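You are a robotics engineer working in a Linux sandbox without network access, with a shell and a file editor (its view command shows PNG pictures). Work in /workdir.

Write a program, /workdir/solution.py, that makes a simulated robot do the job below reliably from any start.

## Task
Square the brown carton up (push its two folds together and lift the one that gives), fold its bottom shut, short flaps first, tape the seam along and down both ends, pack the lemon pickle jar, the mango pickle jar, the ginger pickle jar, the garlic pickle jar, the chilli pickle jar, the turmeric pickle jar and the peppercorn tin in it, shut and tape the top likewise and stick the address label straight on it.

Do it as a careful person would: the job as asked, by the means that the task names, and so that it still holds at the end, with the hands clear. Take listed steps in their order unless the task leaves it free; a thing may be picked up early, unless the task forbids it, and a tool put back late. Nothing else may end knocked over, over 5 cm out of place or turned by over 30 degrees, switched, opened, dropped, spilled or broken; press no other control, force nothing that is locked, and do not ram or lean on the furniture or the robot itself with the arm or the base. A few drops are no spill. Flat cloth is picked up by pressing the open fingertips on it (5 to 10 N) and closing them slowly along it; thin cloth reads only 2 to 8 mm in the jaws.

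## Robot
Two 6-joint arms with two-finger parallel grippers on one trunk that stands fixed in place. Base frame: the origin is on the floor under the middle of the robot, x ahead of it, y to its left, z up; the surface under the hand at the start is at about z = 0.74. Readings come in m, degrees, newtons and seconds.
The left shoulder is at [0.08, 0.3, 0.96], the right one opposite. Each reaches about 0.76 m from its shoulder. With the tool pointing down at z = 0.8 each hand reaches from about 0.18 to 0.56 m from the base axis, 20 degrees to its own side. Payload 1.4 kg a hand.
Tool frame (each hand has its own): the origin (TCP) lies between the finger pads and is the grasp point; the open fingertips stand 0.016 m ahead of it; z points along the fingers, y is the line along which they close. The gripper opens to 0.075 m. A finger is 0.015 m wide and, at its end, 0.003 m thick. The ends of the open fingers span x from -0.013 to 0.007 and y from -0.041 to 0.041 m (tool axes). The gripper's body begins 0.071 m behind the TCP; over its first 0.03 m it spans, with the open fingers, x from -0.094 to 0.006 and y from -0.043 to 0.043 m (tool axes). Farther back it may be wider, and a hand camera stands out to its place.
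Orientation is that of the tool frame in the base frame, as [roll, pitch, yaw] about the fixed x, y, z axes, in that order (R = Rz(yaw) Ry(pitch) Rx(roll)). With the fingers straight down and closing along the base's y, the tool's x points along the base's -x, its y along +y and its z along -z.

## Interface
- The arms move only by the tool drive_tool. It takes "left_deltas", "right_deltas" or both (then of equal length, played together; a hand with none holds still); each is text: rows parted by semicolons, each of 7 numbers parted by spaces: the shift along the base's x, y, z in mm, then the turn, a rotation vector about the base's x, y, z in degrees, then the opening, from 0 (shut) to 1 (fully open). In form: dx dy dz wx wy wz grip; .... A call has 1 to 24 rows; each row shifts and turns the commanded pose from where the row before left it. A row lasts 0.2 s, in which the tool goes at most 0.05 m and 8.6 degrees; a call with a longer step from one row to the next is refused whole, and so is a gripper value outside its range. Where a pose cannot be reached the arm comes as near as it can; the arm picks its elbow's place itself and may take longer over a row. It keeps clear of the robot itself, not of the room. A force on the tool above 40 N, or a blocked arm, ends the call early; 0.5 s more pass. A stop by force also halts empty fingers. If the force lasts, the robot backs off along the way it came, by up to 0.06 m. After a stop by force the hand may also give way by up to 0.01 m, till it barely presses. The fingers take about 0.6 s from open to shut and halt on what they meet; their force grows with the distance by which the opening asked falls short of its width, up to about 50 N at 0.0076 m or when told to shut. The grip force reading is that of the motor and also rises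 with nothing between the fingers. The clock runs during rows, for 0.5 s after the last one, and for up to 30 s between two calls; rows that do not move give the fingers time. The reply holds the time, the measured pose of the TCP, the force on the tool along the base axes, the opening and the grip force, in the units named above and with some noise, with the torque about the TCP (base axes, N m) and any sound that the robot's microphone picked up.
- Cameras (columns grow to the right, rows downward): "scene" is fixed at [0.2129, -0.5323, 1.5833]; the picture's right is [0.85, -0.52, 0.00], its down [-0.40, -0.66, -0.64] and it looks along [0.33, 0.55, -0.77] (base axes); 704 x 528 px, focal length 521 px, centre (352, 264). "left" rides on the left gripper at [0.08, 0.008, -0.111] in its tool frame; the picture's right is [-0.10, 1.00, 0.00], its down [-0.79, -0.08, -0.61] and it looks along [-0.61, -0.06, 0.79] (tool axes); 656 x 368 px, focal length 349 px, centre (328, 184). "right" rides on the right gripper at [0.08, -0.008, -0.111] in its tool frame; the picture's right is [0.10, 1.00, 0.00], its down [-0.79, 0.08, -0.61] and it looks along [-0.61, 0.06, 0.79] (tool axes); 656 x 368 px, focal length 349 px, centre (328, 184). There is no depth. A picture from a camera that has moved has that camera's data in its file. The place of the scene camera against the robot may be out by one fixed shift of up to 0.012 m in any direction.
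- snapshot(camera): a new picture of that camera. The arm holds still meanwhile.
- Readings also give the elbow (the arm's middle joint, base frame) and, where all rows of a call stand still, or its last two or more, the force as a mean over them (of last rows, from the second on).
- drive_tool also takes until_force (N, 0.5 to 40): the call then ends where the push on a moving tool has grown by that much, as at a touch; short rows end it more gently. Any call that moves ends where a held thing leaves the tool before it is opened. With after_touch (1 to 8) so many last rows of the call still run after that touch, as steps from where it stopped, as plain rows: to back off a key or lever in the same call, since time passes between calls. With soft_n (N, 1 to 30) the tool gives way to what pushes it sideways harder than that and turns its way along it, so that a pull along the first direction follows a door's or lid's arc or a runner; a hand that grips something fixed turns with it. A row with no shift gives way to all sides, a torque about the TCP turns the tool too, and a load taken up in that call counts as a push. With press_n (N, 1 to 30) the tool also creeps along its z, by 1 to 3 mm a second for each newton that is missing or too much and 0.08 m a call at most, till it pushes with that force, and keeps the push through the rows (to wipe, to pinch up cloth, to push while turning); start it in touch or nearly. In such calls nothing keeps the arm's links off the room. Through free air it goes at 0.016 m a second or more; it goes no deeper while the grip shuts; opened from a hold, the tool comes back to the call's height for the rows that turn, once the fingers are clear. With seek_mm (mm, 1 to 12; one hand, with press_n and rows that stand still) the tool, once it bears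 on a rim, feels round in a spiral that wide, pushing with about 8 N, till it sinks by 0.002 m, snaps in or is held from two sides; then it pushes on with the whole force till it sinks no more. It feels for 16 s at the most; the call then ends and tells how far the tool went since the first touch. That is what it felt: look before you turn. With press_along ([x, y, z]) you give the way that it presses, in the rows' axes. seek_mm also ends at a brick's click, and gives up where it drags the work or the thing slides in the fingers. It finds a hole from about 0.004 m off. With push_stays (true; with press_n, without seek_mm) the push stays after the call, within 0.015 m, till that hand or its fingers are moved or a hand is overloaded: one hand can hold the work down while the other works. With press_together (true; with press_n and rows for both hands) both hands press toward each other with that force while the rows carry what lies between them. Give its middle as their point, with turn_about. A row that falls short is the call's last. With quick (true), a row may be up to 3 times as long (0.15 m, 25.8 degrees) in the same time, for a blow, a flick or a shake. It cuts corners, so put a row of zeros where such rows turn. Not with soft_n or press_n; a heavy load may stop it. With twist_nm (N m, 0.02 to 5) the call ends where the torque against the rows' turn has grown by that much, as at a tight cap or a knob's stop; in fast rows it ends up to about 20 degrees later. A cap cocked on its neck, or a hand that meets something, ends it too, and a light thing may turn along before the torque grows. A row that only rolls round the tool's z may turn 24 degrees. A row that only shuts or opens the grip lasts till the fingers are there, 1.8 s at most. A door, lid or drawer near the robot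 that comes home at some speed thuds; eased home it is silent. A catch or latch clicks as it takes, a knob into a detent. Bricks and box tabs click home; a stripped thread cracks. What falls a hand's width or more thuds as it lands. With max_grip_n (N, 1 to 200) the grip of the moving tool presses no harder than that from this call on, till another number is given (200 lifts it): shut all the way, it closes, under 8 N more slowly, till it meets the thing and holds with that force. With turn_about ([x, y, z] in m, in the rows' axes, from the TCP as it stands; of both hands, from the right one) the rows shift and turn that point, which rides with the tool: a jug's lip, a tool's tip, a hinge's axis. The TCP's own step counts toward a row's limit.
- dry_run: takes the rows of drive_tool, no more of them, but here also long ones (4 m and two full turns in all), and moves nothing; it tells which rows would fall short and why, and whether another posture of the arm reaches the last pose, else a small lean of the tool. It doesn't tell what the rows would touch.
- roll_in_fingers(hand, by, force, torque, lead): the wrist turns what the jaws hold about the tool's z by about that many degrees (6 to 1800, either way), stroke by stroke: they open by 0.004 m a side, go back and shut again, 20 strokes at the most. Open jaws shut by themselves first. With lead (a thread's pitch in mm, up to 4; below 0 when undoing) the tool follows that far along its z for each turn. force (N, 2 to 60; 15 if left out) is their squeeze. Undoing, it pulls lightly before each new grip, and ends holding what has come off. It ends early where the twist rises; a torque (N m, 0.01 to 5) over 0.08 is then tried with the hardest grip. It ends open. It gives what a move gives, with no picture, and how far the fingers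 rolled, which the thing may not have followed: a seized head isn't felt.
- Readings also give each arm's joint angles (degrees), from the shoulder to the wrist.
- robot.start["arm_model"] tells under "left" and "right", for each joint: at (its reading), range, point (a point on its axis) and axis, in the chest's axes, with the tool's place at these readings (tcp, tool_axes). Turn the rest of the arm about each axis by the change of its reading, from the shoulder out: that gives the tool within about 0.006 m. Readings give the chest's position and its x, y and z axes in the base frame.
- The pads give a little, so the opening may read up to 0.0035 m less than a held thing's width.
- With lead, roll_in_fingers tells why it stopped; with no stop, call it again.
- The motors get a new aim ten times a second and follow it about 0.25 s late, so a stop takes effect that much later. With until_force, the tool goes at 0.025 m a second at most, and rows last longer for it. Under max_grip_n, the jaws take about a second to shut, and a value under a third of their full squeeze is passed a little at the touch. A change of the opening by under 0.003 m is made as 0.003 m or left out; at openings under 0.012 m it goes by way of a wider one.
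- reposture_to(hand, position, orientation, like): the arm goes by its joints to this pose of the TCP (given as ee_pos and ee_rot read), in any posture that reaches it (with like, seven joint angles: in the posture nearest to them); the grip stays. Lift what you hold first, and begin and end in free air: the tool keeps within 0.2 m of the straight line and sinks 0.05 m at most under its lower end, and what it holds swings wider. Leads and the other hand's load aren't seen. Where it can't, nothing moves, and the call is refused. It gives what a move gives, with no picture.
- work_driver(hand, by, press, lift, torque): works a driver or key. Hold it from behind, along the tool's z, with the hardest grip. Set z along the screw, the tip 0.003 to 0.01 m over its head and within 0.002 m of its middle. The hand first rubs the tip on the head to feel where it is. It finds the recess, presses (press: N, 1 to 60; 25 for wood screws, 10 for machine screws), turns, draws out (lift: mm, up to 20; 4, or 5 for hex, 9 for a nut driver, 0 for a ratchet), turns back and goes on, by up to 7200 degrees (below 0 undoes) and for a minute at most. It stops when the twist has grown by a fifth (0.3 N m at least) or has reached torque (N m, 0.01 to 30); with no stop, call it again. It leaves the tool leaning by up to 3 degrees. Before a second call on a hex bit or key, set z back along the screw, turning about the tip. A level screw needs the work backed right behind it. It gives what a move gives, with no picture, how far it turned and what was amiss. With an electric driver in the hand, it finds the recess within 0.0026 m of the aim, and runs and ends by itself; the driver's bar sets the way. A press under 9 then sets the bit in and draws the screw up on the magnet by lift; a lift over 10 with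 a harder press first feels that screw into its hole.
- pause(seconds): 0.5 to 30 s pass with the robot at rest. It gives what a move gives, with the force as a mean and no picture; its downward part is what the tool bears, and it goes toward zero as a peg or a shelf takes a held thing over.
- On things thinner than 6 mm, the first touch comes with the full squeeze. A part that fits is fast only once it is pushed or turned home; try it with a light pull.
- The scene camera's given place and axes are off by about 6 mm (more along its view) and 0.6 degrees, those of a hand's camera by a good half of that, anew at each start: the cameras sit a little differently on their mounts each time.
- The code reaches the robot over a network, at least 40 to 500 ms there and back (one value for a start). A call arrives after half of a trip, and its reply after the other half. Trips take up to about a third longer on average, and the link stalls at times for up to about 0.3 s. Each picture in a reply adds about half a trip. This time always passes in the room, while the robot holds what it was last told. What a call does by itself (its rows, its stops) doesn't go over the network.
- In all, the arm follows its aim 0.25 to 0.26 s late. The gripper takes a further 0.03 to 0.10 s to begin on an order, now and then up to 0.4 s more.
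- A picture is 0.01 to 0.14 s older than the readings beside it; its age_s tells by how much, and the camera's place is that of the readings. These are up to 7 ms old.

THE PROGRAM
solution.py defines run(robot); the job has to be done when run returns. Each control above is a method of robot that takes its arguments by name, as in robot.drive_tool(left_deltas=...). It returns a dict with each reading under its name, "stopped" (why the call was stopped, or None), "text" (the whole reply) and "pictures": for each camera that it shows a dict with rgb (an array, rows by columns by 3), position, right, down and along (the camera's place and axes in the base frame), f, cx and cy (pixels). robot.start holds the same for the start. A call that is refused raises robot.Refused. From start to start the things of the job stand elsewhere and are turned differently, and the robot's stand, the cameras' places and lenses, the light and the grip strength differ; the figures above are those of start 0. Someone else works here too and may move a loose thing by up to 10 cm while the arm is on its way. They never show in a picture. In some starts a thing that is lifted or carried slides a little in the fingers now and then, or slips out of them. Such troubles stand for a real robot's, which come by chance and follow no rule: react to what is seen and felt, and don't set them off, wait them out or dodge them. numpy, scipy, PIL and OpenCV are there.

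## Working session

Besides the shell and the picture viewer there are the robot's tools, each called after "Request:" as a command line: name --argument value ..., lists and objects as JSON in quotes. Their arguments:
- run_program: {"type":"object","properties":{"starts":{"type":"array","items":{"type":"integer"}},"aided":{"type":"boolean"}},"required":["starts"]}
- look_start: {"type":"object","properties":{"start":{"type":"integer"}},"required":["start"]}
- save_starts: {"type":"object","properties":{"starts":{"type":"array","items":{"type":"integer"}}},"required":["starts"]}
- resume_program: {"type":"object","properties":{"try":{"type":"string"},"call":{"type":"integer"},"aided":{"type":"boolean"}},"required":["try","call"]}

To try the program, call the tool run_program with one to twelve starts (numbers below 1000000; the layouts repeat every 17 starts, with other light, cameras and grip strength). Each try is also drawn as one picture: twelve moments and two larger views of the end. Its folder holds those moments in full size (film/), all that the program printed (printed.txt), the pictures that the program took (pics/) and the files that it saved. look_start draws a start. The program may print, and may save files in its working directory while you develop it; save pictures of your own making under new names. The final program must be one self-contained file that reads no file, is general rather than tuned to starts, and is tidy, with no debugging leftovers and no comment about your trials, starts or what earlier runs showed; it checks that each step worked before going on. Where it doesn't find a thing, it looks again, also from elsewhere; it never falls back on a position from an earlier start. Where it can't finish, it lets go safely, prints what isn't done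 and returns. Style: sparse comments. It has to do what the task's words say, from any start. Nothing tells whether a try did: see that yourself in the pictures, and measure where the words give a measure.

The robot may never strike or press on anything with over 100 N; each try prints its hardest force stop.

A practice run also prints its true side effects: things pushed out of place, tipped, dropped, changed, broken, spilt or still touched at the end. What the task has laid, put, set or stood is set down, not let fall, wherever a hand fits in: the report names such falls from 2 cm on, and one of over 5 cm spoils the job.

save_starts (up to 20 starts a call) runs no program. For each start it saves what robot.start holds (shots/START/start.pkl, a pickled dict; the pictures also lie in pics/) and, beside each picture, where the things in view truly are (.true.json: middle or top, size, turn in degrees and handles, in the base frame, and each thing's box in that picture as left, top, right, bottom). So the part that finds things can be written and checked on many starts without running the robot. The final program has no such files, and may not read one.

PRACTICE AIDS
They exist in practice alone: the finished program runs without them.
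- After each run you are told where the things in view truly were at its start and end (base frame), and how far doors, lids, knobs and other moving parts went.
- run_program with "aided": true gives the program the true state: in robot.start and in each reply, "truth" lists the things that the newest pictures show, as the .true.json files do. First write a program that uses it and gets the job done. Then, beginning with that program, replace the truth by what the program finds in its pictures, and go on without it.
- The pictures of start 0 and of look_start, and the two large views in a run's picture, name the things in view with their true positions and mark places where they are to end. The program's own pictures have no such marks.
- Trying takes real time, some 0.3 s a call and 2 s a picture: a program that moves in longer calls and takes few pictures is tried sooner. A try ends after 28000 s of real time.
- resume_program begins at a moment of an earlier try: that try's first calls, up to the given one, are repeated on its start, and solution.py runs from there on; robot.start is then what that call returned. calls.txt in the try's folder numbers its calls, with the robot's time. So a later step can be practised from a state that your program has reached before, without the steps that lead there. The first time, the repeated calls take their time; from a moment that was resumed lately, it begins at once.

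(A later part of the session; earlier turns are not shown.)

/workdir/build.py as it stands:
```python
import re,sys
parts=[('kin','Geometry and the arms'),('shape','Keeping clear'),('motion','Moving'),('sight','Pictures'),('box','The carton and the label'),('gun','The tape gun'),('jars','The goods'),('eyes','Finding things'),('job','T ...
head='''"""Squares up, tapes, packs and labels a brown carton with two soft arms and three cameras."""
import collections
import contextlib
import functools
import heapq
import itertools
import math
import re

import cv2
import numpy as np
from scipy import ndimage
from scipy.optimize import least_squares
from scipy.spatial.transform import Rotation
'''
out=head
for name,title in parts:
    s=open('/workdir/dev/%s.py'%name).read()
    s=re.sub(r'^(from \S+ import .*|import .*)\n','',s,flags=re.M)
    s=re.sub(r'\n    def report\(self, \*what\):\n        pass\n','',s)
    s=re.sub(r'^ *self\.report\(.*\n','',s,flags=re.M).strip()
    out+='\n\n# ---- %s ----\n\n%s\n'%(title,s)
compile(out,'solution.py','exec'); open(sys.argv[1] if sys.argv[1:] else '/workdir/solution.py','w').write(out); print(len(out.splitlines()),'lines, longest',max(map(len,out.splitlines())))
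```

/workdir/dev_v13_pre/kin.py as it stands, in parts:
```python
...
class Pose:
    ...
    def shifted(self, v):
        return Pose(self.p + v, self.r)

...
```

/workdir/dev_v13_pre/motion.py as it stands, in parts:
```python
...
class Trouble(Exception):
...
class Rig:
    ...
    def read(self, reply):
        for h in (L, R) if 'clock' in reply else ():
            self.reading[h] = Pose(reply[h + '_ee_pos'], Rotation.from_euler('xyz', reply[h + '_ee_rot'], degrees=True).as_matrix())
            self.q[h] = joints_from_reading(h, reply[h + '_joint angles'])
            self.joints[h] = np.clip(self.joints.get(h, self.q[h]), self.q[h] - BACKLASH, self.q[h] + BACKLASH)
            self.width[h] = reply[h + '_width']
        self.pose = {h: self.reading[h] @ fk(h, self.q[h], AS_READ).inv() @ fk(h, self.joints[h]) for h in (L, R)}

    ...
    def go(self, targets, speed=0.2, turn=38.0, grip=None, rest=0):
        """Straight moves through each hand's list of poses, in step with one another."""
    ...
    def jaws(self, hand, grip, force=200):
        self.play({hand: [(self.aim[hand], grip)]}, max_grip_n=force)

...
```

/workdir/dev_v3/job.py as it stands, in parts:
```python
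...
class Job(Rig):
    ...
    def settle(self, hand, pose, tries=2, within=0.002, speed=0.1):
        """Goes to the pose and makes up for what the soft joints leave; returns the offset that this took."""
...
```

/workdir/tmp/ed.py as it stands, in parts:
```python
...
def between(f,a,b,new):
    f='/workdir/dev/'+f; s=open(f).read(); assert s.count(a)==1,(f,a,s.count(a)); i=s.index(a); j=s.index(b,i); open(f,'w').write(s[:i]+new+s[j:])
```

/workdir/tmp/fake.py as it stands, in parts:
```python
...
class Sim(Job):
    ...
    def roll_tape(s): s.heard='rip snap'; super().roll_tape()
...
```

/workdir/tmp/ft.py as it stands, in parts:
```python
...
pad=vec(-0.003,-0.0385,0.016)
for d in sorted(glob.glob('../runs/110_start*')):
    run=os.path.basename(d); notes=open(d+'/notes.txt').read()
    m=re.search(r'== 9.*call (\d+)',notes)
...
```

```bash
cd /workdir/tmp; python - <<'E'
from ed import *
between('job.py',"        self.settle(R, grip, speed=0.05)\n","        self.go({R: grip.shifted(peel[-1])}, speed=0.05)",'''        for back in (0, 0.006, 0.012):
            self.settle(R, grip.shifted(-back * grip.r[:, 2]), speed=0.05)
            self.jaws(R, 0)
            if self.width[R] < 0.004:
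                break
            self.jaws(R, 0.4)
        else:
            raise Trouble('the jaws catch the feeder')
''')
E
grep -H "label down" ../runs/*/notes.txt | sed 's/.*runs\///; s/\/notes.txt.*label \[/ [/' | tr '\n' ';' | cut -c1-3000; echo; grep -c "left the tool" ../runs/110_*/notes.txt | tr '\n' ' ' | sed 's/..\/runs\///g; s/\/notes.txt//g'; sed -n '/^def cover/,/^def /p' ../dev/sight.py; grep -n "'tan'\|'dark'\|def mask\|def score" ../dev/sight.py; d=../runs/110_start70; ls $d/pics/*.png | tail -16 | xargs -n1 basename | tr '\n' ' '; tail -8 $d/notes.txt | cut -c1-150
```

```text
094_start12 [7, 38, 2] yaw 1 tilt 0;094_start12/notes.txt:== 13 smooth the label down: call 778 t 1064;094_start8 [-331, 59, -23] yaw 51 tilt 0;094_start8/notes.txt:== 13 smooth the label down: call 724 t 941;104_start11 [13, 31, 2] yaw 2 tilt 0;104_start11/notes.txt:== 13 press the label down: call 703 t 1034;104_start13 [13, 35, 2] yaw -0 tilt 0;104_start13/notes.txt:== 13 press the label down: call 760 t 1302;104_start15 [8, 27, 3] yaw -0 tilt 2;104_start15/notes.txt:== 13 press the label down: call 600 t 1106;104_start2 [9, 33, 2] yaw 2 tilt 1;104_start2/notes.txt:== 13 press the label down: call 601 t 887;104_start3 [3, 38, 2] yaw -0 tilt 0;104_start3/notes.txt:== 13 press the label down: call 649 t 998;104_start4 [12, 37, 2] yaw -2 tilt 1;104_start4/notes.txt:== 13 press the label down: call 646 t 1164;104_start5 [17, 31, 2] yaw 0 tilt 0;104_start5/notes.txt:== 13 press the label down: call 727 t 1233;104_start7 [7, 38, 3] yaw 0 tilt 2;104_start7/notes.txt:== 13 press the label down: call 673 t 1152;104_start9 [15, 34, 2] yaw -3 tilt 1;104_start9/notes.txt:== 13 press the label down: call 668 t 1000;106_start48/notes.txt:== 13 press the label down: call 676 t 1187;106_start51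 [12, 27, 2] yaw 2 tilt 0;106_start51/notes.txt:== 13 press the label down: call 614 t 979;106_start52 [2, 33, 3] yaw -1 tilt 2;106_start52/notes.txt:== 13 press the label down: call 606 t 1048;106_start58 [3, 38, 2] yaw -1 tilt 1;106_start58/notes.txt:== 13 press the label down: call 832 t 1282;106_start59 [8, 29, 2] yaw -1 tilt 1;106_start59/notes.txt:== 13 press the label down: call 600 t 1042;106_start60 [20, 31, 2] yaw -1 tilt 0;106_start60/notes.txt:== 13 press the label down: call 688 t 1151;106_start62 [6, 26, 2] yaw 2 tilt 0;106_start62/notes.txt:== 13 press the label down: call 619 t 1040;106_start63 [17, 36, 2] yaw -1 tilt 0;106_start63/notes.txt:== 13 press the label down: call 671 t 960;106_start64 [3, 32, 2] yaw -0 tilt 0;106_start64/notes.txt:== 13 press the label down: call 680 t 1111;106_start66 [6, 28, 2] yaw 1 tilt 0;106_start66/notes.txt:== 13 press the label down: call 593 t 959;106_start67 [34, 34, 3] yaw -3 tilt 2;106_start67/notes.txt:== 13 press the label down: call 647 t 969;110_start68 [8, 28, 2] yaw 1 tilt 0;110_start68/notes.txt:== 13 press the label down: call 594 t 996;110_start69 [3, 33, 2] yaw -0 tilt 0;110_start69/notes.txt:== 13 press the label down: call 649 t 949;110_start70/notes.txt:== 13 press the label down: call 705 t 1052;110_start71 [8, 35, 2] yaw -1 tilt 1;110_start71/notes.txt:== 13 press the label down: call 637 t 1047;110_start72 [11, 34, 2] yaw 2 tilt 0;110_start72/notes.txt:== 13 press the label down: call 642 t 1082;110_start73 [8, 30, 2] yaw 3 tilt 1;110_start73/notes.txt:== 13 press the label down: call 608 t 1040;110_start75 [4, 31, 2] yaw 2 tilt 0;110_start75/notes.txt:== 13 press the label down: call 674 t 1012;110_start77/notes.txt:== 13 press the label down: call 686 t 1108;110_start78 [2, 31, 2] yaw 0 tilt 0;110

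110_start68:0 110_start69:0 110_start70:1 110_start71:0 110_start72:0 110_start73:0 110_start74:0 110_start75:0 110_start76:1 110_start77:0 110_start78:0 110_start79:0 def cover(views, shade, model, starts, steps, spread, shrink=2, holes=0):
    """Moves a model till its pieces cover the most pixels of a shade and the fewest others; its last pieces may be holes.

    Returns its merit, its values, and the share of its pixels that agree."""
    images = []
    for view in views:
        size = (view.usable.shape[1] // shrink, len(view.usable) // shrink)
        images.append([cv2.resize(a, size, interpolation=cv2.INTER_AREA) for a in ((getattr(view, shade) - 0.5) * view.usable, view.usable)])

    def masks(v):
        solids = model(v)
        for view in views:
            mask = silhouette(view, solids, shrink).astype(np.float32)
            yield mask - 2 * silhouette(view, solids[-holes:], shrink) if holes else mask

    def merit(v, start):
        doubt = 200 * np.sum(np.log1p(((v - start) / spread) ** 2 / 25))
        return sum(np.vdot(image, mask) for (image, _), mask in zip(images, masks(v))) * shrink ** 2 - doubt

    v = start = max(np.array(starts, float), key=lambda v: merit(v, v))
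    best = merit(v, v)
    for scale in (1, 0.5, 0.25, 0.1, 0.04):
        for _ in range(12):
            before = v
            for step in np.diag(steps) * scale:
                for trial in (v + step, v - step):
                    value = merit(trial, start)
                    if value > best:
                        v, best = trial, value
                        break
            if v is before:
                break
            value = merit(2 * v - before, start)
            if value > best:
                v, best = 2 * v - before, value
    seen = sum(np.vdot(usable, np.abs(mask)) for (_, usable), mask in zip(images, masks(v))) * shrink ** 2
    return best, v, 0.5 + merit(v, v) / max(seen, 1000)
226:    def masks(v):
706_scene.png 715_left.png 716_right.png 717_scene.png 725_left.png 726_right.png 727_scene.png 734_left.png 735_right.png 736_scene.png 738_left.png 739_right.png 740_scene.png 748_left.png 749_right.png 750_scene.png #673 label up  moved [1, -1] [90. 90. 90. 90.] label [-280, 212, 62] yaw 43 tilt 42
!! #680 the controller broke the call off; the robot may have moved [751, 745]
!! #689 the controller broke the call off; the robot may have moved [750]
#701 stuck [  0.448  -0.062 137.14    0.015   0.028   0.24 ] 0.8405 0.9537
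#705 stuck [  0.448  -0.061 137.26    0.017   0.027   3.   ] 0.8412 0.9527
== 13 press the label down: call 705 t 1052
#715 stuck [  0.448  -0.061 137.26    0.017   0.028   3.   ] 0.8413 0.9545
== end: call 715 t 1081
```

```bash
cd /workdir/tmp; cat fake_out.txt | rev | cut -c1-60 | rev | head -5; (for s in 6 11 13 15; do OMP_NUM_THREADS=1 timeout 100 python fake.py $s | rev | cut -c1-70 | rev & done; wait); cd ..; python build.py; python -m pyflakes solution.py 2>/dev/null | head; wc -l solution.py; grep -n "report\|workdir" solution.py | head -3; cp solution.py tmp/solution_116.py; rm -rf dev_v13; cp -r dev dev_v13; python -c "
import importlib.util as u; s=u.spec_from_file_location('s','/workdir/solution.py'); m=u.module_from_spec(s); s.loader.exec_module(m); print('ok')"
```

```text
2146 lines, longest 174
2146 solution.py
ok
bash: rev: command not found
bash: rev: command not found
bash: rev: command not found
bash: rev: command not found
bash: rev: command not found
bash: rev: command not found
bash: rev: command not found
bash: rev: command not found
bash: rev: command not found
bash: rev: command not found
Traceback (most recent call last):
  File "/workdir/tmp/fake.py", line 91, in <module>
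    for r in p.imap(go,[int(a) for a in sys.argv[1:]] or range(17)): print(r,flush=True)
                                                                     ~~~~~^^^^^^^^^^^^^^
BrokenPipeError: [Errno 32] Broken pipe
Exception ignored on flushing sys.stdout:
BrokenPipeError: [Errno 32] Broken pipe
Traceback (most recent call last):
  File "/workdir/tmp/fake.py", line 91, in <module>
    for r in p.imap(go,[int(a) for a in sys.argv[1:]] or range(17)): print(r,flush=True)
                                                                     ~~~~~^^^^^^^^^^^^^^
BrokenPipeError: [Errno 32] Broken pipe
Exception ignored on flushing sys.stdout:
BrokenPipeError: [Errno 32] Broken pipe
Traceback (most recent call last):
  File "/workdir/tmp/fake.py", line 91, in <module>
    for r in p.imap(go,[int(a) for a in sys.argv[1:]] or range(17)): print(r,flush=True)
                                                                     ~~~~~^^^^^^^^^^^^^^
BrokenPipeError: [Errno 32] Broken pipe
Exception ignored on flushing sys.stdout:
BrokenPipeError: [Errno 32] Broken pipe
Traceback (most recent call last):
  File "/workdir/tmp/fake.py", line 91, in <module>
    for r in p.imap(go,[int(a) for a in sys.argv[1:]] or range(17)): print(r,flush=True)
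                                                                     ~~~~~^^^^^^^^^^^^^^
BrokenPipeError: [Errno 32] Broken pipe
Exception ignored on flushing sys.stdout:
BrokenPipeError: [Errno 32] Broken pipe
```

```bash
cd /workdir/tmp; OMP_NUM_THREADS=1 timeout 200 python fake.py 5 6 11 13 15 | python -c "
import sys
for l in sys.stdin: print(l[:24], '...', l.rstrip()[-70:])"; sed -n 70,91p fake.py | cut -c1-170
```

```text
5 cpu 10 robot 901 ch0 l ... <2:43> | FAIL stick the label on: the jaws catch the feeder [764, 742]
6 cpu 11 robot 939 tu26  ... <2:43> | FAIL stick the label on: the jaws catch the feeder [764, 742]
11 cpu 10 robot 950 ch46 ... <2:44> | FAIL stick the label on: the jaws catch the feeder [764, 742]
13 cpu 12 robot 1002 ch3 ... <2:44> | FAIL stick the label on: the jaws catch the feeder [764, 742]
15 cpu 11 robot 920 pe46 ... <2:44> | FAIL stick the label on: the jaws catch the feeder [764, 742]
                    p=fk(R,a_+(b_-a_)*t); g=p@HOLD.inv(); p=p.shifted(p.p-gun_command(g).p); b=moved(p@HOLD.inv(),GUN_BALLS)
                    lo=min(lo,clearance(b[:,:3],b[:,3],s.carton.blocks+[label_block(s.label)]))
            s.moves.append('<%d:%.0f>'%(len(qs)-1,lo*1e3))
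        super().swing(targets,*a,**k)
    def stand_on_end(s):
        try: super().stand_on_end()
        except Trouble: s.carton=Carton(ON_END,TURNING); s.guesses=[s.carton]; s.travel(WATCH)
    def roll_tape(s): s.heard='rip snap'; super().roll_tape()
def go(n):
    s=Sim(n); t=time.time(); out=[]
    for what,step in STEPS:
        s.robot.low=99
        try: getattr(s,step.__name__)()
        except Trouble as e:
            tb=[f for f in traceback.extract_tb(e.__traceback__) if 'job.py' in f.filename]
            out.append('FAIL %s: %s %s'%(what,e,[f.lineno for f in tb])); break
        if s.robot.low<2: out.append('%s %.0f'%(step.__name__,s.robot.low))
    return '%d cpu %.0f robot %.0f %s | %s'%(n,time.time()-t,s.robot.clock,' '.join(s.moves),'; '.join(out))
if __name__=='__main__':
    from multiprocessing import Pool
    with Pool(2) as p:
        for r in p.imap(go,[int(a) for a in sys.argv[1:]] or range(17)): print(r,flush=True)
```

```bash
cd /workdir/tmp; grep -n "width" fake.py | cut -c1-220; python - <<'E'
s=open('fake.py').read()
s=s.replace("    def roll_tape(s): s.heard","    def jaws(s,hand,grip,*a,**k):\n        super().jaws(hand,grip,*a,**k)\n        if sys._getframe(1).f_code.co_name=='carry_label' and grip==0: s.width[hand]=0.0\n    def roll_tape(s): s.heard",1)
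open('fake.py','w').write(s)
E
OMP_NUM_THREADS=1 timeout 200 python fake.py 0 5 6 11 13 15 | python -c "
import sys
for l in sys.stdin: print(l[:24], '...', l.rstrip()[-50:])"; cmp ../solution.py solution_116.py
```

```text
4:np.set_printoptions(precision=3,suppress=True,linewidth=170)
15:            d[h+'_ee_pos']=s.p[h].p; d[h+'_ee_rot']=Rotation.from_matrix(s.p[h].r).as_euler('xyz',degrees=True); d[h+'_joint angles']=reading_from_joints(h,ik(h,s.p[h])[0]); d[h+'_width']=max(s.w[h],s.obj[h])
0 cpu 1 robot 142 ch36 l ... of the tape gun is not in the jaws [624, 608, 594]
5 cpu 2 robot 152 ch0 le ... of the tape gun is not in the jaws [624, 608, 594]
6 cpu 1 robot 190 tu26 c ... of the tape gun is not in the jaws [624, 608, 594]
11 cpu 2 robot 202 ch46  ... of the tape gun is not in the jaws [624, 608, 594]
13 cpu 2 robot 193 ch36  ... of the tape gun is not in the jaws [624, 608, 594]
15 cpu 2 robot 171 pe46  ... of the tape gun is not in the jaws [624, 608, 594]
```

```bash
cd /workdir/tmp; grep -n -A4 "def jaws" fake.py | cut -c1-260
```

```text
48:    def jaws(s,h,g,force=200):
49-        if g: s.robot.obj[h]=0
50-        elif force==200: s.robot.obj[h]=.021 if h==R else .003
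51-        super().jaws(h,g,force)
52-    def square(s):
--
77:    def jaws(s,hand,grip,*a,**k):
78-        super().jaws(hand,grip,*a,**k)
79-        if sys._getframe(1).f_code.co_name=='carry_label' and grip==0: s.width[hand]=0.0
80-    def roll_tape(s): s.heard='rip snap'; super().roll_tape()
81-def go(n):
```

```bash
cd /workdir/tmp; sed -i '77,79d' fake.py; sed -i "50s/s.robot.obj\[h\]=.021 if h==R else .003/s.robot.obj[h]=0 if sys._getframe(1).f_code.co_name=='carry_label' else .021 if h==R else .003/" fake.py; OMP_NUM_THREADS=1 timeout 200 python fake.py 0 5 6 11 13 15 | python -c "
import sys
for l in sys.stdin: print(l[:24], '...', l.rstrip()[-50:])"; cmp ../solution.py solution_116.py
```

```text
0 cpu 11 robot 943 ch36  ...  gi46 gi0 ga0 ch0 tu0 pe0 [gun 97] <5:37> <2:43> |
5 cpu 12 robot 943 ch0 l ... ga36 ga0 ch0 tu0 pe36 pe0 [gun 97] <5:37> <2:43> |
6 cpu 12 robot 983 tu26  ...  gi0 ga0 ch0 tu0 pe36 pe0 [gun 97] <5:37> <2:43> |
11 cpu 11 robot 993 ch46 ... a0 ch46 ch0 tu36 tu0 pe0 [gun 111] <3:35> <2:44> |
13 cpu 13 robot 1046 ch3 ... ga0 ch0 tu36 tu0 pe46 pe0 [gun 34] <3:15> <2:44> |
15 cpu 12 robot 962 pe46 ... ga0 ch36 ch0 tu26 tu0 pe0 [gun 34] <2:24> <2:44> |
```

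Request:
run_program --starts '[92,93,94,95,96,97,98,99,100,101,102,103]'

```text
start 92: the program ran to its end; ended at 1031 s after 663 calls; force stops 1, the hardest at 40 N; side effects: none; picture: runs/116_start92/film.png
truly, at the start (base frame, m): brown carton middle [0.354, 0.014, 0.742], turned -97.0 degrees; lemon pickle jar middle [0.316, 0.182, 0.775], turned 49.0 degrees; brown carton inside top [0.312, 0.019, 0.823], turned -97.0 degrees; mango pickle jar middle [0.218, 0.178, 0.775], turned 94.0 degrees; ginger pickle jar middle [0.571, 0.338, 0.775], turned 62.0 degrees; garlic pickle jar middle [0.319, 0.27, 0.775], turned -85.0 degrees; chilli pickle jar middle [0.578, 0.046, 0.775], turned 136.0 degrees; turmeric pickle jar middle [0.425, 0.223, 0.775], turned 19.0 degrees; peppercorn tin middle [0.557, -0.058, 0.766], turned 88.0 degrees; address label middle [0.686, -0.374, 0.815], turned -72.0 degrees; brown carton back bottom flap middle [0.247, -0.134, 0.751], turned to 0.0 degrees (shut 90.0, open 0.0); brown carton back wall middle [0.335, -0.145, 0.751], turned to 178.0 degrees (shut 90.0, open 0.0); brown carton right bottom flap middle [0.247, -0.165, 0.745], turned to -0.0 degrees (shut 90.0, open 0.0); brown carton front bottom flap middle [0.265, 0.025, 0.742], turned to 0.0 degrees (shut 90.0, open 0.0); brown carton right wall middle [0.331, -0.175, 0.745], turned to 2.0 degrees (shut 90.0, open 0.0); brown carton left bottom flap middle [0.273, 0.054, 0.748], turned to 0.0 degrees (shut 90.0, open 0.0)
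truly, at the end (base frame, m): brown carton middle [0.398, -0.128, 0.79], turned 140.0 degrees; address label middle [0.417, -0.08, 0.84], turned -130.0 degrees; red tape gun middle [0.382, -0.424, 0.769], turned 0.0 degrees; brown carton front top flap middle [0.425, -0.097, 0.838], turned to 90.2 degrees (shut 90.0, open 0.0); brown carton left top flap middle [0.504, -0.111, 0.834], turned to 89.9 degrees (shut 90.0, open 0.0); lemon half middle [0.385, -0.635, 0.757], turned -90.0 degrees; lemon coaster middle [0.385, -0.635, 0.743], turned -90.0 degrees; brown carton left wall middle [0.536, -0.137, 0.79], turned to 88.9 degrees (shut 90.0, open 0.0); brown carton right top flap middle [0.396, -0.019, 0.834], turned to 89.9 degrees (shut 90.0, open 0.0); brown carton right wall middle [0.365, 0.007, 0.79], turned to 88.9 degrees (shut 90.0, open 0.0)
truly, parts that move: brown carton back bottom flap turns from 90 (shut) to 0 (open) degrees: 0 at the start, -18.3 to 90.4 on the way, 90 at the end; brown carton back wall turns from 90 (shut) to 0 (open) degrees: 178 at the start, 45 to 178 on the way, 91.1 at the end; brown carton right bottom flap turns from 90 (shut) to 0 (open) degrees: -0 at the start, -0 to 170.3 on the way, 89.7 at the end; brown carton front bottom flap turns from 90 (shut) to 0 (open) degrees: 0 at the start, -3.7 to 90.4 on the way, 90 at the end; brown carton right wall turns from 90 (shut) to 0 (open) degrees: 2 at the start, 2 to 135 on the way, 88.9 at the end; brown carton left bottom flap turns from 90 (shut) to 0 (open) degrees: 0 at the start, -0.6 to 165.2 on the way, 89.7 at the end; brown carton left top flap turns from 90 (shut) to 0 (open) degrees: 0 at the start, -4.3 to 99.6 on the way, 89.9 at the end; brown carton front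 top flap turns from 90 (shut) to 0 (open) degrees: 0 at the start, -1.2 to 90.3 on the way, 90.2 at the end
Trouble: stopped in row 1 (right hand): the force on the tool passed its limit at 40 N (the readings are from after the stop); the commanded pose is now the measured one
Done: the carton is packed, taped and labelled.

start 93: the program ran to its end; ended at 1094 s after 606 calls; force stops 0; side effects: none; picture: runs/116_start93/film.png
truly, at the start (base frame, m): brown carton middle [0.375, -0.027, 0.742], turned -61.0 degrees; lemon pickle jar middle [0.339, 0.362, 0.775], turned 78.0 degrees; brown carton inside top [0.338, -0.048, 0.823], turned -61.0 degrees; mango pickle jar middle [0.379, 0.249, 0.775], turned -146.0 degrees; ginger pickle jar middle [0.583, 0.085, 0.775], turned 6.0 degrees; garlic pickle jar middle [0.424, 0.152, 0.775], turned 40.0 degrees; chilli pickle jar middle [0.256, 0.143, 0.775], turned 9.0 degrees; turmeric pickle jar middle [0.439, 0.407, 0.775], turned -126.0 degrees; peppercorn tin middle [0.46, 0.305, 0.766], turned 83.0 degrees; address label middle [0.654, -0.331, 0.815], turned -82.0 degrees; brown carton left bottom flap middle [0.286, -0.042, 0.748], turned to 0.0 degrees (shut 90.0, open 0.0); brown carton front bottom flap middle [0.297, -0.07, 0.742], turned to 0.0 degrees (shut 90.0, open 0.0); brown carton left wall middle [0.36, -0.001, 0.748], turned to 2.0 degrees (shut 90.0, open 0.0); brown carton back bottom flap middle [0.374, -0.21, 0.751], turned to 0.0 degrees (shut 90.0, open 0.0); brown carton left top flap middle [0.434, 0.04, 0.748], turned to 0.0 degrees (shut 90.0, open 0.0); brown carton back wall middle [0.452, -0.167, 0.751], turned to 178.0 degrees (shut 90.0, open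 0.0)
truly, at the end (base frame, m): brown carton middle [0.395, -0.125, 0.79], turned 137.0 degrees; address label middle [0.412, -0.08, 0.84], turned -133.0 degrees; red tape gun middle [0.385, -0.424, 0.769], turned 1.0 degrees; brown carton front top flap middle [0.423, -0.095, 0.838], turned to 90.2 degrees (shut 90.0, open 0.0); brown carton left top flap middle [0.501, -0.112, 0.834], turned to 89.9 degrees (shut 90.0, open 0.0); lemon half middle [0.385, -0.635, 0.757], turned -90.0 degrees; lemon coaster middle [0.385, -0.635, 0.743], turned -90.0 degrees; brown carton left wall middle [0.532, -0.14, 0.79], turned to 89.0 degrees (shut 90.0, open 0.0); label feeder middle [0.68, -0.328, 0.777], turned -81.0 degrees; brown carton right top flap middle [0.398, -0.015, 0.834], turned to 89.9 degrees (shut 90.0, open 0.0); brown carton right wall middle [0.368, 0.012, 0.79], turned to 89.0 degrees (shut 90.0, open 0.0)
truly, parts that move: brown carton left bottom flap turns from 90 (shut) to 0 (open) degrees: 0 at the start, -1 to 164.2 on the way, 89.9 at the end; brown carton front bottom flap turns from 90 (shut) to 0 (open) degrees: 0 at the start, -8.3 to 90.3 on the way, 90 at the end; brown carton left wall turns from 90 (shut) to 0 (open) degrees: 2 at the start, 2 to 135 on the way, 89 at the end; brown carton back bottom flap turns from 90 (shut) to 0 (open) degrees: 0 at the start, -14.7 to 90.4 on the way, 90 at the end; brown carton left top flap turns from 90 (shut) to 0 (open) degrees: 0 at the start, -2 to 98.6 on the way, 89.9 at the end; brown carton back wall turns from 90 (shut) to 0 (open) degrees: 178 at the start, 45 to 178 on the way, 91 at the end; brown carton front top flap turns from 90 (shut) to 0 (open) degrees: 0 at the start,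 -0.6 to 90.3 on the way, 90.2 at the end; brown carton back top flap turns from 90 (shut) to 0 (open) degrees: 0 at the start, 0 to 90.3 on the way, 90.1 at the end
Done: the carton is packed, taped and labelled.

start 94: the program ran to its end; ended at 1179 s after 642 calls; force stops 0; side effects: none; picture: runs/116_start94/film.png
truly, at the start (base frame, m): brown carton middle [0.435, 0.03, 0.742], turned -90.0 degrees; lemon pickle jar middle [0.304, 0.19, 0.775], turned 159.0 degrees; brown carton inside top [0.393, 0.03, 0.823], turned -90.0 degrees; mango pickle jar middle [0.59, 0.232, 0.775], turned -38.0 degrees; ginger pickle jar middle [0.498, 0.222, 0.775], turned 166.0 degrees; garlic pickle jar middle [0.527, 0.393, 0.775], turned 61.0 degrees; chilli pickle jar middle [0.62, 0.017, 0.775], turned 95.0 degrees; turmeric pickle jar middle [0.489, 0.304, 0.775], turned -109.0 degrees; peppercorn tin middle [0.64, -0.089, 0.766], turned -167.0 degrees; address label middle [0.65, -0.31, 0.815], turned -90.0 degrees; red tape gun middle [0.434, -0.37, 0.769], turned 0.0 degrees; brown carton left bottom flap middle [0.35, 0.06, 0.748], turned to 0.0 degrees (shut 90.0, open 0.0); lemon half middle [0.435, -0.585, 0.757], turned -90.0 degrees; slatted press cage middle [0.345, -0.65, 0.768], turned -90.0 degrees; brown carton left wall middle [0.435, 0.06, 0.748], turned to 2.0 degrees (shut 90.0, open 0.0); brown carton front bottom flap middle [0.346, 0.03, 0.742], turned to 0.0 degrees (shut 90.0, open 0.0)
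truly, at the end (base frame, m): brown carton middle [0.403, -0.129, 0.79], turned 139.0 degrees; address label middle [0.427, -0.078, 0.84], turned -133.0 degrees; red tape gun middle [0.432, -0.371, 0.769], turned 0.0 degrees; lemon half middle [0.435, -0.585, 0.757], turned -90.0 degrees; brown carton front top flap middle [0.43, -0.098, 0.838], turned to 90.2 degrees (shut 90.0, open 0.0); brown carton left top flap middle [0.509, -0.114, 0.834], turned to 89.9 degrees (shut 90.0, open 0.0); lemon coaster middle [0.435, -0.585, 0.743], turned -90.0 degrees; slatted press cage middle [0.345, -0.65, 0.768], turned -90.0 degrees; brown carton left wall middle [0.54, -0.14, 0.79], turned to 88.9 degrees (shut 90.0, open 0.0); label feeder middle [0.675, -0.31, 0.777], turned -90.0 degrees; wooden plunger middle [0.525, -0.635, 0.765], turned -90.0 degrees; brown carton right top flap middle [0.403, -0.019, 0.834], turned to 89.9 degrees (shut 90.0, open 0.0); brown carton right wall middle [0.372, 0.007, 0.79], turned to 88.9 degrees (shut 90.0, open 0.0)
truly, parts that move: brown carton left bottom flap turns from 90 (shut) to 0 (open) degrees: 0 at the start, -1.8 to 165.8 on the way, 89.8 at the end; brown carton left wall turns from 90 (shut) to 0 (open) degrees: 2 at the start, 2 to 135 on the way, 88.9 at the end; brown carton front bottom flap turns from 90 (shut) to 0 (open) degrees: 0 at the start, -2 to 90.4 on the way, 90 at the end; brown carton back wall turns from 90 (shut) to 0 (open) degrees: 178 at the start, 45 to 178 on the way, 91.1 at the end; brown carton left top flap turns from 90 (shut) to 0 (open) degrees: 0 at the start, -4.6 to 99.1 on the way, 89.9 at the end; brown carton back bottom flap turns from 90 (shut) to 0 (open) degrees: 0 at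 the start, -13.7 to 90.5 on the way, 90 at the end; brown carton back top flap turns from 90 (shut) to 0 (open) degrees: 0 at the start, 0 to 90.3 on the way, 90.1 at the end; brown carton right wall turns from 90 (shut) to 0 (open) degrees: 2 at the start, 2 to 135 on the way, 88.9 at the end
Done: the carton is packed, taped and labelled.

start 95: the program ran to its end; ended at 1089 s after 627 calls; force stops 1, the hardest at 40 N; side effects: none; picture: runs/116_start95/film.png
truly, at the start (base frame, m): brown carton middle [0.448, -0.029, 0.742], turned -95.0 degrees; lemon pickle jar middle [0.443, 0.159, 0.775], turned 143.0 degrees; brown carton inside top [0.406, -0.025, 0.824], turned -95.0 degrees; mango pickle jar middle [0.489, 0.274, 0.775], turned -7.0 degrees; ginger pickle jar middle [0.44, 0.367, 0.775], turned 1.0 degrees; garlic pickle jar middle [0.336, 0.128, 0.775], turned 93.0 degrees; chilli pickle jar middle [0.6, 0.269, 0.775], turned -77.0 degrees; turmeric pickle jar middle [0.584, 0.192, 0.775], turned -83.0 degrees; peppercorn tin middle [0.688, 0.247, 0.766], turned 61.0 degrees; address label middle [0.72, -0.395, 0.815], turned -77.0 degrees; brown carton front bottom flap middle [0.36, -0.02, 0.742], turned to -0.0 degrees (shut 90.0, open 0.0); brown carton left bottom flap middle [0.366, 0.009, 0.748], turned to 0.0 degrees (shut 90.0, open 0.0); brown carton back bottom flap middle [0.344, -0.179, 0.751], turned to 0.0 degrees (shut 90.0, open 0.0); brown carton right bottom flap middle [0.345, -0.21, 0.745], turned to -0.0 degrees (shut 90.0, open 0.0); brown carton left wall middle [0.451, 0.001, 0.748], turned to 2.0 degrees (shut 90.0, open 0.0); brown carton back wall middle [0.433, -0.188, 0.751],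 turned to 178.0 degrees (shut 90.0, open 0.0)
truly, at the end (base frame, m): brown carton middle [0.396, -0.125, 0.79], turned 138.0 degrees; address label middle [0.42, -0.079, 0.84], turned -133.0 degrees; red tape gun middle [0.482, -0.42, 0.769], turned 1.0 degrees; brown carton front top flap middle [0.423, -0.095, 0.838], turned to 90.2 degrees (shut 90.0, open 0.0); brown carton left top flap middle [0.502, -0.111, 0.834], turned to 89.9 degrees (shut 90.0, open 0.0); lemon half middle [0.485, -0.635, 0.757], turned -90.0 degrees; brown carton left wall middle [0.533, -0.138, 0.79], turned to 88.9 degrees (shut 90.0, open 0.0); lemon coaster middle [0.485, -0.635, 0.743], turned -90.0 degrees; brown carton right top flap middle [0.397, -0.015, 0.834], turned to 89.9 degrees (shut 90.0, open 0.0); brown carton right wall middle [0.366, 0.011, 0.79], turned to 88.9 degrees (shut 90.0, open 0.0); slatted press cage middle [0.395, -0.7, 0.768], turned -90.0 degrees
truly, parts that move: brown carton front bottom flap turns from 90 (shut) to 0 (open) degrees: -0 at the start, -0.9 to 90.3 on the way, 90 at the end; brown carton left bottom flap turns from 90 (shut) to 0 (open) degrees: 0 at the start, -4 to 165.4 on the way, 89.7 at the end; brown carton back bottom flap turns from 90 (shut) to 0 (open) degrees: 0 at the start, -11.6 to 90.4 on the way, 90.1 at the end; brown carton right bottom flap turns from 90 (shut) to 0 (open) degrees: -0 at the start, -0 to 167.9 on the way, 89.7 at the end; brown carton left wall turns from 90 (shut) to 0 (open) degrees: 2 at the start, 2 to 135.1 on the way, 88.9 at the end; brown carton back wall turns from 90 (shut) to 0 (open) degrees: 178 at the start, 45 to 178 on the way, 91.1 at the end; brown carton left top flap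 turns from 90 (shut) to 0 (open) degrees: 0 at the start, -1.6 to 99.4 on the way, 89.9 at the end; brown carton front top flap turns from 90 (shut) to 0 (open) degrees: -0 at the start, -1 to 90.3 on the way, 90.2 at the end
Trouble: stopped in row 6 (right hand): the force on the tool passed its limit at 40 N (the readings are from after the stop); the commanded pose is now the measured one
Done: the carton is packed, taped and labelled.

start 96: the program ran to its end; ended at 1122 s after 725 calls; force stops 0; side effects: none; picture: runs/116_start96/film.png
truly, at the start (base frame, m): brown carton middle [0.475, 0.005, 0.742], turned -101.0 degrees; lemon pickle jar middle [0.309, 0.192, 0.775], turned -137.0 degrees; brown carton inside top [0.434, 0.013, 0.824], turned -101.0 degrees; mango pickle jar middle [0.397, 0.37, 0.775], turned -34.0 degrees; ginger pickle jar middle [0.48, 0.359, 0.775], turned 13.0 degrees; garlic pickle jar middle [0.606, 0.123, 0.775], turned -96.0 degrees; chilli pickle jar middle [0.637, -0.006, 0.775], turned 4.0 degrees; turmeric pickle jar middle [0.67, 0.308, 0.775], turned -163.0 degrees; peppercorn tin middle [0.466, 0.23, 0.766], turned 60.0 degrees; address label middle [0.646, -0.319, 0.815], turned -100.0 degrees; brown carton back bottom flap middle [0.359, -0.135, 0.751], turned to 0.0 degrees (shut 90.0, open 0.0); brown carton right bottom flap middle [0.357, -0.166, 0.745], turned to -0.0 degrees (shut 90.0, open 0.0); brown carton front bottom flap middle [0.388, 0.022, 0.742], turned to -0.0 degrees (shut 90.0, open 0.0); brown carton left bottom flap middle [0.397, 0.051, 0.748], turned to 0.0 degrees (shut 90.0, open 0.0); brown carton back wall middle [0.446, -0.152, 0.751], turned to 178.0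 degrees (shut 90.0, open 0.0); brown carton right wall middle [0.44, -0.182, 0.745], turned to 2.0 degrees (shut 90.0, open 0.0)
truly, at the end (base frame, m): brown carton middle [0.388, -0.118, 0.79], turned 137.0 degrees; address label middle [0.41, -0.073, 0.84], turned -131.0 degrees; red tape gun middle [0.43, -0.424, 0.769], turned 1.0 degrees; brown carton front top flap middle [0.416, -0.088, 0.838], turned to 90.2 degrees (shut 90.0, open 0.0); brown carton left top flap middle [0.495, -0.106, 0.834], turned to 89.9 degrees (shut 90.0, open 0.0); lemon half middle [0.435, -0.635, 0.757], turned -90.0 degrees; lemon coaster middle [0.435, -0.635, 0.743], turned -90.0 degrees; brown carton left wall middle [0.525, -0.133, 0.79], turned to 89.0 degrees (shut 90.0, open 0.0); label feeder middle [0.672, -0.324, 0.777], turned -100.0 degrees; brown carton right top flap middle [0.391, -0.008, 0.834], turned to 89.9 degrees (shut 90.0, open 0.0); brown carton right wall middle [0.361, 0.019, 0.79], turned to 89.0 degrees (shut 90.0, open 0.0)
truly, parts that move: brown carton back bottom flap turns from 90 (shut) to 0 (open) degrees: 0 at the start, -11.1 to 90.4 on the way, 90 at the end; brown carton right bottom flap turns from 90 (shut) to 0 (open) degrees: -0 at the start, -0 to 168.9 on the way, 89.7 at the end; brown carton front bottom flap turns from 90 (shut) to 0 (open) degrees: -0 at the start, -1.8 to 90.4 on the way, 90 at the end; brown carton left bottom flap turns from 90 (shut) to 0 (open) degrees: 0 at the start, -1 to 165.3 on the way, 89.7 at the end; brown carton back wall turns from 90 (shut) to 0 (open) degrees: 178 at the start, 45 to 178 on the way, 91 at the end; brown carton right wall turns from 90 (shut) to 0 (open) degrees: 2 at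 the start, 2 to 135 on the way, 89 at the end; brown carton left wall turns from 90 (shut) to 0 (open) degrees: 2 at the start, 2 to 135 on the way, 89 at the end; brown carton left top flap turns from 90 (shut) to 0 (open) degrees: 0 at the start, -4.5 to 99.6 on the way, 89.9 at the end
Trouble: stopped in row 7 (left hand): the held thing left the tool; the commanded pose is now the measured one
Trouble: stopped in row 8 (left hand): the held thing left the tool; the commanded pose is now the measured one
Trouble: the peppercorn tin does not reach the floor of the carton
Done: the carton is packed, taped and labelled.

start 97: the program ran to its end; ended at 1231 s after 650 calls; force stops 0; side effects: none; picture: runs/116_start97/film.png
truly, at the start (base frame, m): brown carton middle [0.449, -0.055, 0.742], turned -83.0 degrees; lemon pickle jar middle [0.316, 0.128, 0.775], turned 96.0 degrees; brown carton inside top [0.407, -0.06, 0.823], turned -83.0 degrees; mango pickle jar middle [0.463, 0.352, 0.775], turned -175.0 degrees; ginger pickle jar middle [0.501, 0.265, 0.775], turned -133.0 degrees; garlic pickle jar middle [0.566, 0.153, 0.775], turned -18.0 degrees; chilli pickle jar middle [0.622, 0.281, 0.775], turned 155.0 degrees; turmeric pickle jar middle [0.674, 0.08, 0.775], turned -58.0 degrees; peppercorn tin middle [0.433, 0.132, 0.766], turned 103.0 degrees; address label middle [0.778, -0.341, 0.815], turned -95.0 degrees; brown carton front bottom flap middle [0.361, -0.066, 0.742], turned to 0.0 degrees (shut 90.0, open 0.0); brown carton left bottom flap middle [0.361, -0.035, 0.748], turned to 0.0 degrees (shut 90.0, open 0.0); brown carton back bottom flap middle [0.381, -0.224, 0.751], turned to 0.0 degrees (shut 90.0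, open 0.0); brown carton left wall middle [0.445, -0.025, 0.748], turned to 2.0 degrees (shut 90.0, open 0.0); brown carton right bottom flap middle [0.389, -0.254, 0.745], turned to -0.0 degrees (shut 90.0, open 0.0); brown carton back wall middle [0.469, -0.213, 0.751], turned to 178.0 degrees (shut 90.0, open 0.0)
truly, at the end (base frame, m): brown carton middle [0.399, -0.131, 0.79], turned 140.0 degrees; address label middle [0.42, -0.083, 0.84], turned -130.0 degrees; red tape gun middle [0.481, -0.421, 0.769], turned 0.0 degrees; brown carton front top flap middle [0.426, -0.1, 0.838], turned to 90.2 degrees (shut 90.0, open 0.0); brown carton left top flap middle [0.505, -0.114, 0.834], turned to 89.9 degrees (shut 90.0, open 0.0); lemon half middle [0.485, -0.635, 0.757], turned -90.0 degrees; brown carton left wall middle [0.537, -0.14, 0.79], turned to 88.9 degrees (shut 90.0, open 0.0); lemon coaster middle [0.485, -0.635, 0.743], turned -90.0 degrees; brown carton right top flap middle [0.397, -0.021, 0.834], turned to 89.9 degrees (shut 90.0, open 0.0); brown carton right wall middle [0.366, 0.005, 0.79], turned to 88.9 degrees (shut 90.0, open 0.0); slatted press cage middle [0.395, -0.7, 0.768], turned -90.0 degrees
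truly, parts that move: brown carton front bottom flap turns from 90 (shut) to 0 (open) degrees: 0 at the start, -1.6 to 90.4 on the way, 90 at the end; brown carton left bottom flap turns from 90 (shut) to 0 (open) degrees: 0 at the start, 0 to 165.9 on the way, 89.7 at the end; brown carton back bottom flap turns from 90 (shut) to 0 (open) degrees: 0 at the start, -14.1 to 90.5 on the way, 90 at the end; brown carton left wall turns from 90 (shut) to 0 (open) degrees: 2 at the start, 2 to 135 on the way, 88.9 at the end; brown carton right bottom flap turns from 90 (shut) to 0 (open) degrees: -0 at the start, -0 to 168.5 on the way, 89.7 at the end; brown carton back wall turns from 90 (shut) to 0 (open) degrees: 178 at the start, 45 to 178 on the way, 91.1 at the end; brown carton left top flap turns from 90 (shut) to 0 (open) degrees: 0 at the start, -6.2 to 99.3 on the way, 89.9 at the end; brown carton front top flap turns from 90 (shut) to 0 (open) degrees: 0 at the start, -1.1 to 90.3 on the way, 90.2 at the end
Trouble: the turmeric pickle jar is not in the jaws
Done: the carton is packed, taped and labelled.

start 98: the program ran to its end; ended at 1366 s after 713 calls; force stops 0; side effects: none; picture: runs/116_start98/film.png
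truly, at the start (base frame, m): brown carton middle [0.43, 0.059, 0.742], turned -88.0 degrees; lemon pickle jar middle [0.362, 0.248, 0.775], turned -55.0 degrees; brown carton inside top [0.388, 0.058, 0.824], turned -88.0 degrees; mango pickle jar middle [0.551, 0.419, 0.775], turned -158.0 degrees; ginger pickle jar middle [0.49, 0.27, 0.775], turned -89.0 degrees; garlic pickle jar middle [0.608, 0.16, 0.775], turned -86.0 degrees; chilli pickle jar middle [0.606, 0.021, 0.775], turned 163.0 degrees; turmeric pickle jar middle [0.644, 0.373, 0.775], turned 103.0 degrees; peppercorn tin middle [0.686, 0.144, 0.766], turned -139.0 degrees; address label middle [0.7, -0.26, 0.815], turned -90.0 degrees; brown carton back bottom flap middle [0.346, -0.103, 0.751], turned to 0.0 degrees (shut 90.0, open 0.0); brown carton right bottom flap middle [0.35, -0.133, 0.745], turned to -0.0 degrees (shut 90.0, open 0.0); brown carton left bottom flap middle [0.344, 0.087, 0.748], turned to 0.0 degrees (shut 90.0, open 0.0); brown carton front bottom flap middle [0.341, 0.057, 0.742], turned to -0.0 degrees (shut 90.0, open 0.0); brown carton left wall middle [0.429, 0.089, 0.748], turned to 2.0 degrees (shut 90.0, open 0.0); brown carton back wall middle [0.434, -0.101, 0.751], turned to 178.0 degrees (shut 90.0, open 0.0)
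truly, at the end (base frame, m): brown carton middle [0.401, -0.119, 0.79], turned 138.0 degrees; address label middle [0.424, -0.078, 0.84], turned -130.0 degrees; red tape gun middle [0.478, -0.322, 0.769], turned 1.0 degrees; lemon half middle [0.485, -0.535, 0.757], turned -90.0 degrees; slatted press cage middle [0.395, -0.6, 0.768], turned -90.0 degrees; lemon coaster middle [0.485, -0.535, 0.743], turned -90.0 degrees; brown carton front top flap middle [0.428, -0.089, 0.838], turned to 90.2 degrees (shut 90.0, open 0.0); brown carton left top flap middle [0.507, -0.105, 0.834], turned to 89.9 degrees (shut 90.0, open 0.0); wooden plunger middle [0.575, -0.585, 0.765], turned -90.0 degrees; brown carton right top flap middle [0.401, -0.01, 0.834], turned to 89.9 degrees (shut 90.0, open 0.0); ribbed drain disc middle [0.475, -0.64, 0.746], turned -90.0 degrees; brown carton left wall middle [0.538, -0.131, 0.79], turned to 89.0 degrees (shut 90.0, open 0.0); brown carton right wall middle [0.37, 0.017, 0.79], turned to 89.0 degrees (shut 90.0, open 0.0)
truly, parts that move: brown carton back bottom flap turns from 90 (shut) to 0 (open) degrees: 0 at the start, -16.4 to 90.5 on the way, 90.1 at the end; brown carton right bottom flap turns from 90 (shut) to 0 (open) degrees: -0 at the start, -0 to 168.9 on the way, 89.7 at the end; brown carton left bottom flap turns from 90 (shut) to 0 (open) degrees: 0 at the start, -1.6 to 165.5 on the way, 89.7 at the end; brown carton front bottom flap turns from 90 (shut) to 0 (open) degrees: -0 at the start, -1.5 to 90.5 on the way, 90 at the end; brown carton left wall turns from 90 (shut) to 0 (open) degrees: 2 at the start, 2 to 135 on the way, 89 at the end; brown carton back wall turns from 90 (shut) to 0 (open) degrees: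 178 at the start, 45 to 178 on the way, 91 at the end; brown carton right wall turns from 90 (shut) to 0 (open) degrees: 2 at the start, 2 to 135 on the way, 89 at the end; brown carton right top flap turns from 90 (shut) to 0 (open) degrees: -0 at the start, -1 to 101.1 on the way, 89.9 at the end
Trouble: the label is not on the carton
Done: the carton is packed, taped and labelled.

start 99: the program ran to its end; ended at 1128 s after 646 calls; force stops 1, the hardest at 40 N; side effects: none; picture: runs/116_start99/film.png
truly, at the start (base frame, m): brown carton middle [0.385, 0.06, 0.742], turned -59.0 degrees; lemon pickle jar middle [0.442, 0.264, 0.775], turned 56.0 degrees; brown carton inside top [0.349, 0.038, 0.823], turned -59.0 degrees; mango pickle jar middle [0.442, 0.372, 0.775], turned 156.0 degrees; ginger pickle jar middle [0.332, 0.242, 0.775], turned 112.0 degrees; garlic pickle jar middle [0.573, 0.392, 0.775], turned -70.0 degrees; chilli pickle jar middle [0.537, 0.306, 0.775], turned 110.0 degrees; turmeric pickle jar middle [0.302, 0.32, 0.775], turned 3.0 degrees; peppercorn tin middle [0.582, 0.077, 0.766], turned -100.0 degrees; address label middle [0.679, -0.308, 0.815], turned -76.0 degrees; brown carton left bottom flap middle [0.297, 0.041, 0.748], turned to 0.0 degrees (shut 90.0, open 0.0); brown carton front bottom flap middle [0.309, 0.013, 0.742], turned to 0.0 degrees (shut 90.0, open 0.0); brown carton left wall middle [0.369, 0.085, 0.748], turned to 2.0 degrees (shut 90.0, open 0.0); brown carton back bottom flap middle [0.393, -0.123, 0.751], turned to 0.0 degrees (shut 90.0, open 0.0); brown carton right bottom flap middle [0.412, -0.147, 0.745], turned to -0.0 degrees (shut 90.0, open 0.0); brown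 carton back wall middle [0.469, -0.077, 0.751], turned to 178.0 degrees (shut 90.0, open 0.0)
truly, at the end (base frame, m): brown carton middle [0.386, -0.116, 0.79], turned 131.0 degrees; address label middle [0.421, -0.068, 0.84], turned -134.0 degrees; red tape gun middle [0.428, -0.37, 0.769], turned 1.0 degrees; lemon half middle [0.435, -0.585, 0.757], turned -90.0 degrees; lemon coaster middle [0.435, -0.585, 0.743], turned -90.0 degrees; brown carton left top flap middle [0.493, -0.115, 0.834], turned to 89.9 degrees (shut 90.0, open 0.0); brown carton front top flap middle [0.417, -0.09, 0.838], turned to 90.2 degrees (shut 90.0, open 0.0); slatted press cage middle [0.345, -0.65, 0.768], turned -90.0 degrees; brown carton left wall middle [0.521, -0.145, 0.79], turned to 89.0 degrees (shut 90.0, open 0.0); wooden plunger middle [0.525, -0.635, 0.765], turned -90.0 degrees; brown carton right top flap middle [0.4, -0.008, 0.834], turned to 89.9 degrees (shut 90.0, open 0.0); brown carton right wall middle [0.373, 0.023, 0.79], turned to 89.0 degrees (shut 90.0, open 0.0); label feeder middle [0.704, -0.302, 0.777], turned -75.0 degrees
truly, parts that move: brown carton left bottom flap turns from 90 (shut) to 0 (open) degrees: 0 at the start, -0.6 to 165.8 on the way, 89.8 at the end; brown carton front bottom flap turns from 90 (shut) to 0 (open) degrees: 0 at the start, -4.7 to 90.3 on the way, 90 at the end; brown carton left wall turns from 90 (shut) to 0 (open) degrees: 2 at the start, 2 to 135 on the way, 89 at the end; brown carton back bottom flap turns from 90 (shut) to 0 (open) degrees: 0 at the start, -16.5 to 90.4 on the way, 90 at the end; brown carton right bottom flap turns from 90 (shut) to 0 (open) degrees: -0 at the start, -0 to 169.3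 on the way, 89.7 at the end; brown carton back wall turns from 90 (shut) to 0 (open) degrees: 178 at the start, 45 to 178 on the way, 91 at the end; brown carton front top flap turns from 90 (shut) to 0 (open) degrees: 0 at the start, -0.7 to 90.3 on the way, 90.2 at the end; brown carton left top flap turns from 90 (shut) to 0 (open) degrees: 0 at the start, -4.3 to 99.5 on the way, 89.9 at the end
Trouble: a long flap does not turn in
Trouble: stopped in row 1 (left hand): the force on the tool passed its limit at 40 N (the readings are from after the stop); the commanded pose is now the measured one
Done: the carton is packed, taped and labelled.

start 100: the program ran to its end; ended at 1068 s after 667 calls; force stops 0; side effects: none; picture: runs/116_start100/film.png
truly, at the start (base frame, m): brown carton middle [0.438, 0.056, 0.742], turned -72.0 degrees; lemon pickle jar middle [0.324, 0.236, 0.775], turned 138.0 degrees; brown carton inside top [0.398, 0.043, 0.823], turned -72.0 degrees; mango pickle jar middle [0.394, 0.385, 0.775], turned -36.0 degrees; ginger pickle jar middle [0.479, 0.234, 0.775], turned -75.0 degrees; garlic pickle jar middle [0.505, 0.375, 0.775], turned 111.0 degrees; chilli pickle jar middle [0.409, 0.476, 0.775], turned 161.0 degrees; turmeric pickle jar middle [0.591, 0.297, 0.775], turned -91.0 degrees; peppercorn tin middle [0.649, 0.033, 0.766], turned 156.0 degrees; address label middle [0.671, -0.297, 0.815], turned -123.0 degrees; brown carton left bottom flap middle [0.348, 0.059, 0.748], turned to 0.0 degrees (shut 90.0, open 0.0); brown carton front bottom flap middle [0.353, 0.029, 0.742], turned to 0.0 degrees (shut 90.0, open 0.0); brown carton back bottom flap middle [0.403, -0.123, 0.751],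 turned to 0.0 degrees (shut 90.0, open 0.0); brown carton left wall middle [0.428, 0.085, 0.748], turned to 2.0 degrees (shut 90.0, open 0.0); brown carton right bottom flap middle [0.416, -0.151, 0.745], turned to -0.0 degrees (shut 90.0, open 0.0); brown carton back wall middle [0.487, -0.096, 0.751], turned to 178.0 degrees (shut 90.0, open 0.0)
truly, at the end (base frame, m): brown carton middle [0.406, -0.13, 0.79], turned 137.0 degrees; address label middle [0.428, -0.084, 0.84], turned -132.0 degrees; red tape gun middle [0.43, -0.377, 0.769], turned 0.0 degrees; lemon half middle [0.435, -0.585, 0.757], turned -90.0 degrees; brown carton front top flap middle [0.434, -0.1, 0.838], turned to 90.2 degrees (shut 90.0, open 0.0); lemon coaster middle [0.435, -0.585, 0.743], turned -90.0 degrees; brown carton left top flap middle [0.512, -0.117, 0.834], turned to 89.9 degrees (shut 90.0, open 0.0); slatted press cage middle [0.345, -0.65, 0.768], turned -90.0 degrees; brown carton left wall middle [0.543, -0.144, 0.79], turned to 89.0 degrees (shut 90.0, open 0.0); wooden plunger middle [0.525, -0.635, 0.765], turned -90.0 degrees; brown carton right top flap middle [0.409, -0.02, 0.834], turned to 89.9 degrees (shut 90.0, open 0.0); brown carton right wall middle [0.378, 0.007, 0.79], turned to 89.0 degrees (shut 90.0, open 0.0); label feeder middle [0.693, -0.311, 0.777], turned -123.0 degrees
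truly, parts that move: brown carton left bottom flap turns from 90 (shut) to 0 (open) degrees: 0 at the start, -2.7 to 165.6 on the way, 89.7 at the end; brown carton front bottom flap turns from 90 (shut) to 0 (open) degrees: 0 at the start, -1.5 to 90.3 on the way, 90 at the end; brown carton back bottom flap turns from 90 (shut) to 0 (open) degrees: 0 at the start, -15.2 to 90.4 on the way, 90 at the end; brown carton left wall turns from 90 (shut) to 0 (open) degrees: 2 at the start, 2 to 135 on the way, 89 at the end; brown carton right bottom flap turns from 90 (shut) to 0 (open) degrees: -0 at the start, -0 to 169.9 on the way, 89.7 at the end; brown carton back wall turns from 90 (shut) to 0 (open) degrees: 178 at the start, 45 to 178 on the way, 91 at the end; brown carton left top flap turns from 90 (shut) to 0 (open) degrees: 0 at the start, -2.2 to 98.6 on the way, 89.9 at the end; brown carton front top flap turns from 90 (shut) to 0 (open) degrees: 0 at the start, -0.7 to 90.3 on the way, 90.2 at the end
Done: the carton is packed, taped and labelled.

start 101: the program ran to its end; ended at 513 s after 298 calls; force stops 0; side effects: pc turmeric broken; picture: runs/116_start101/film.png
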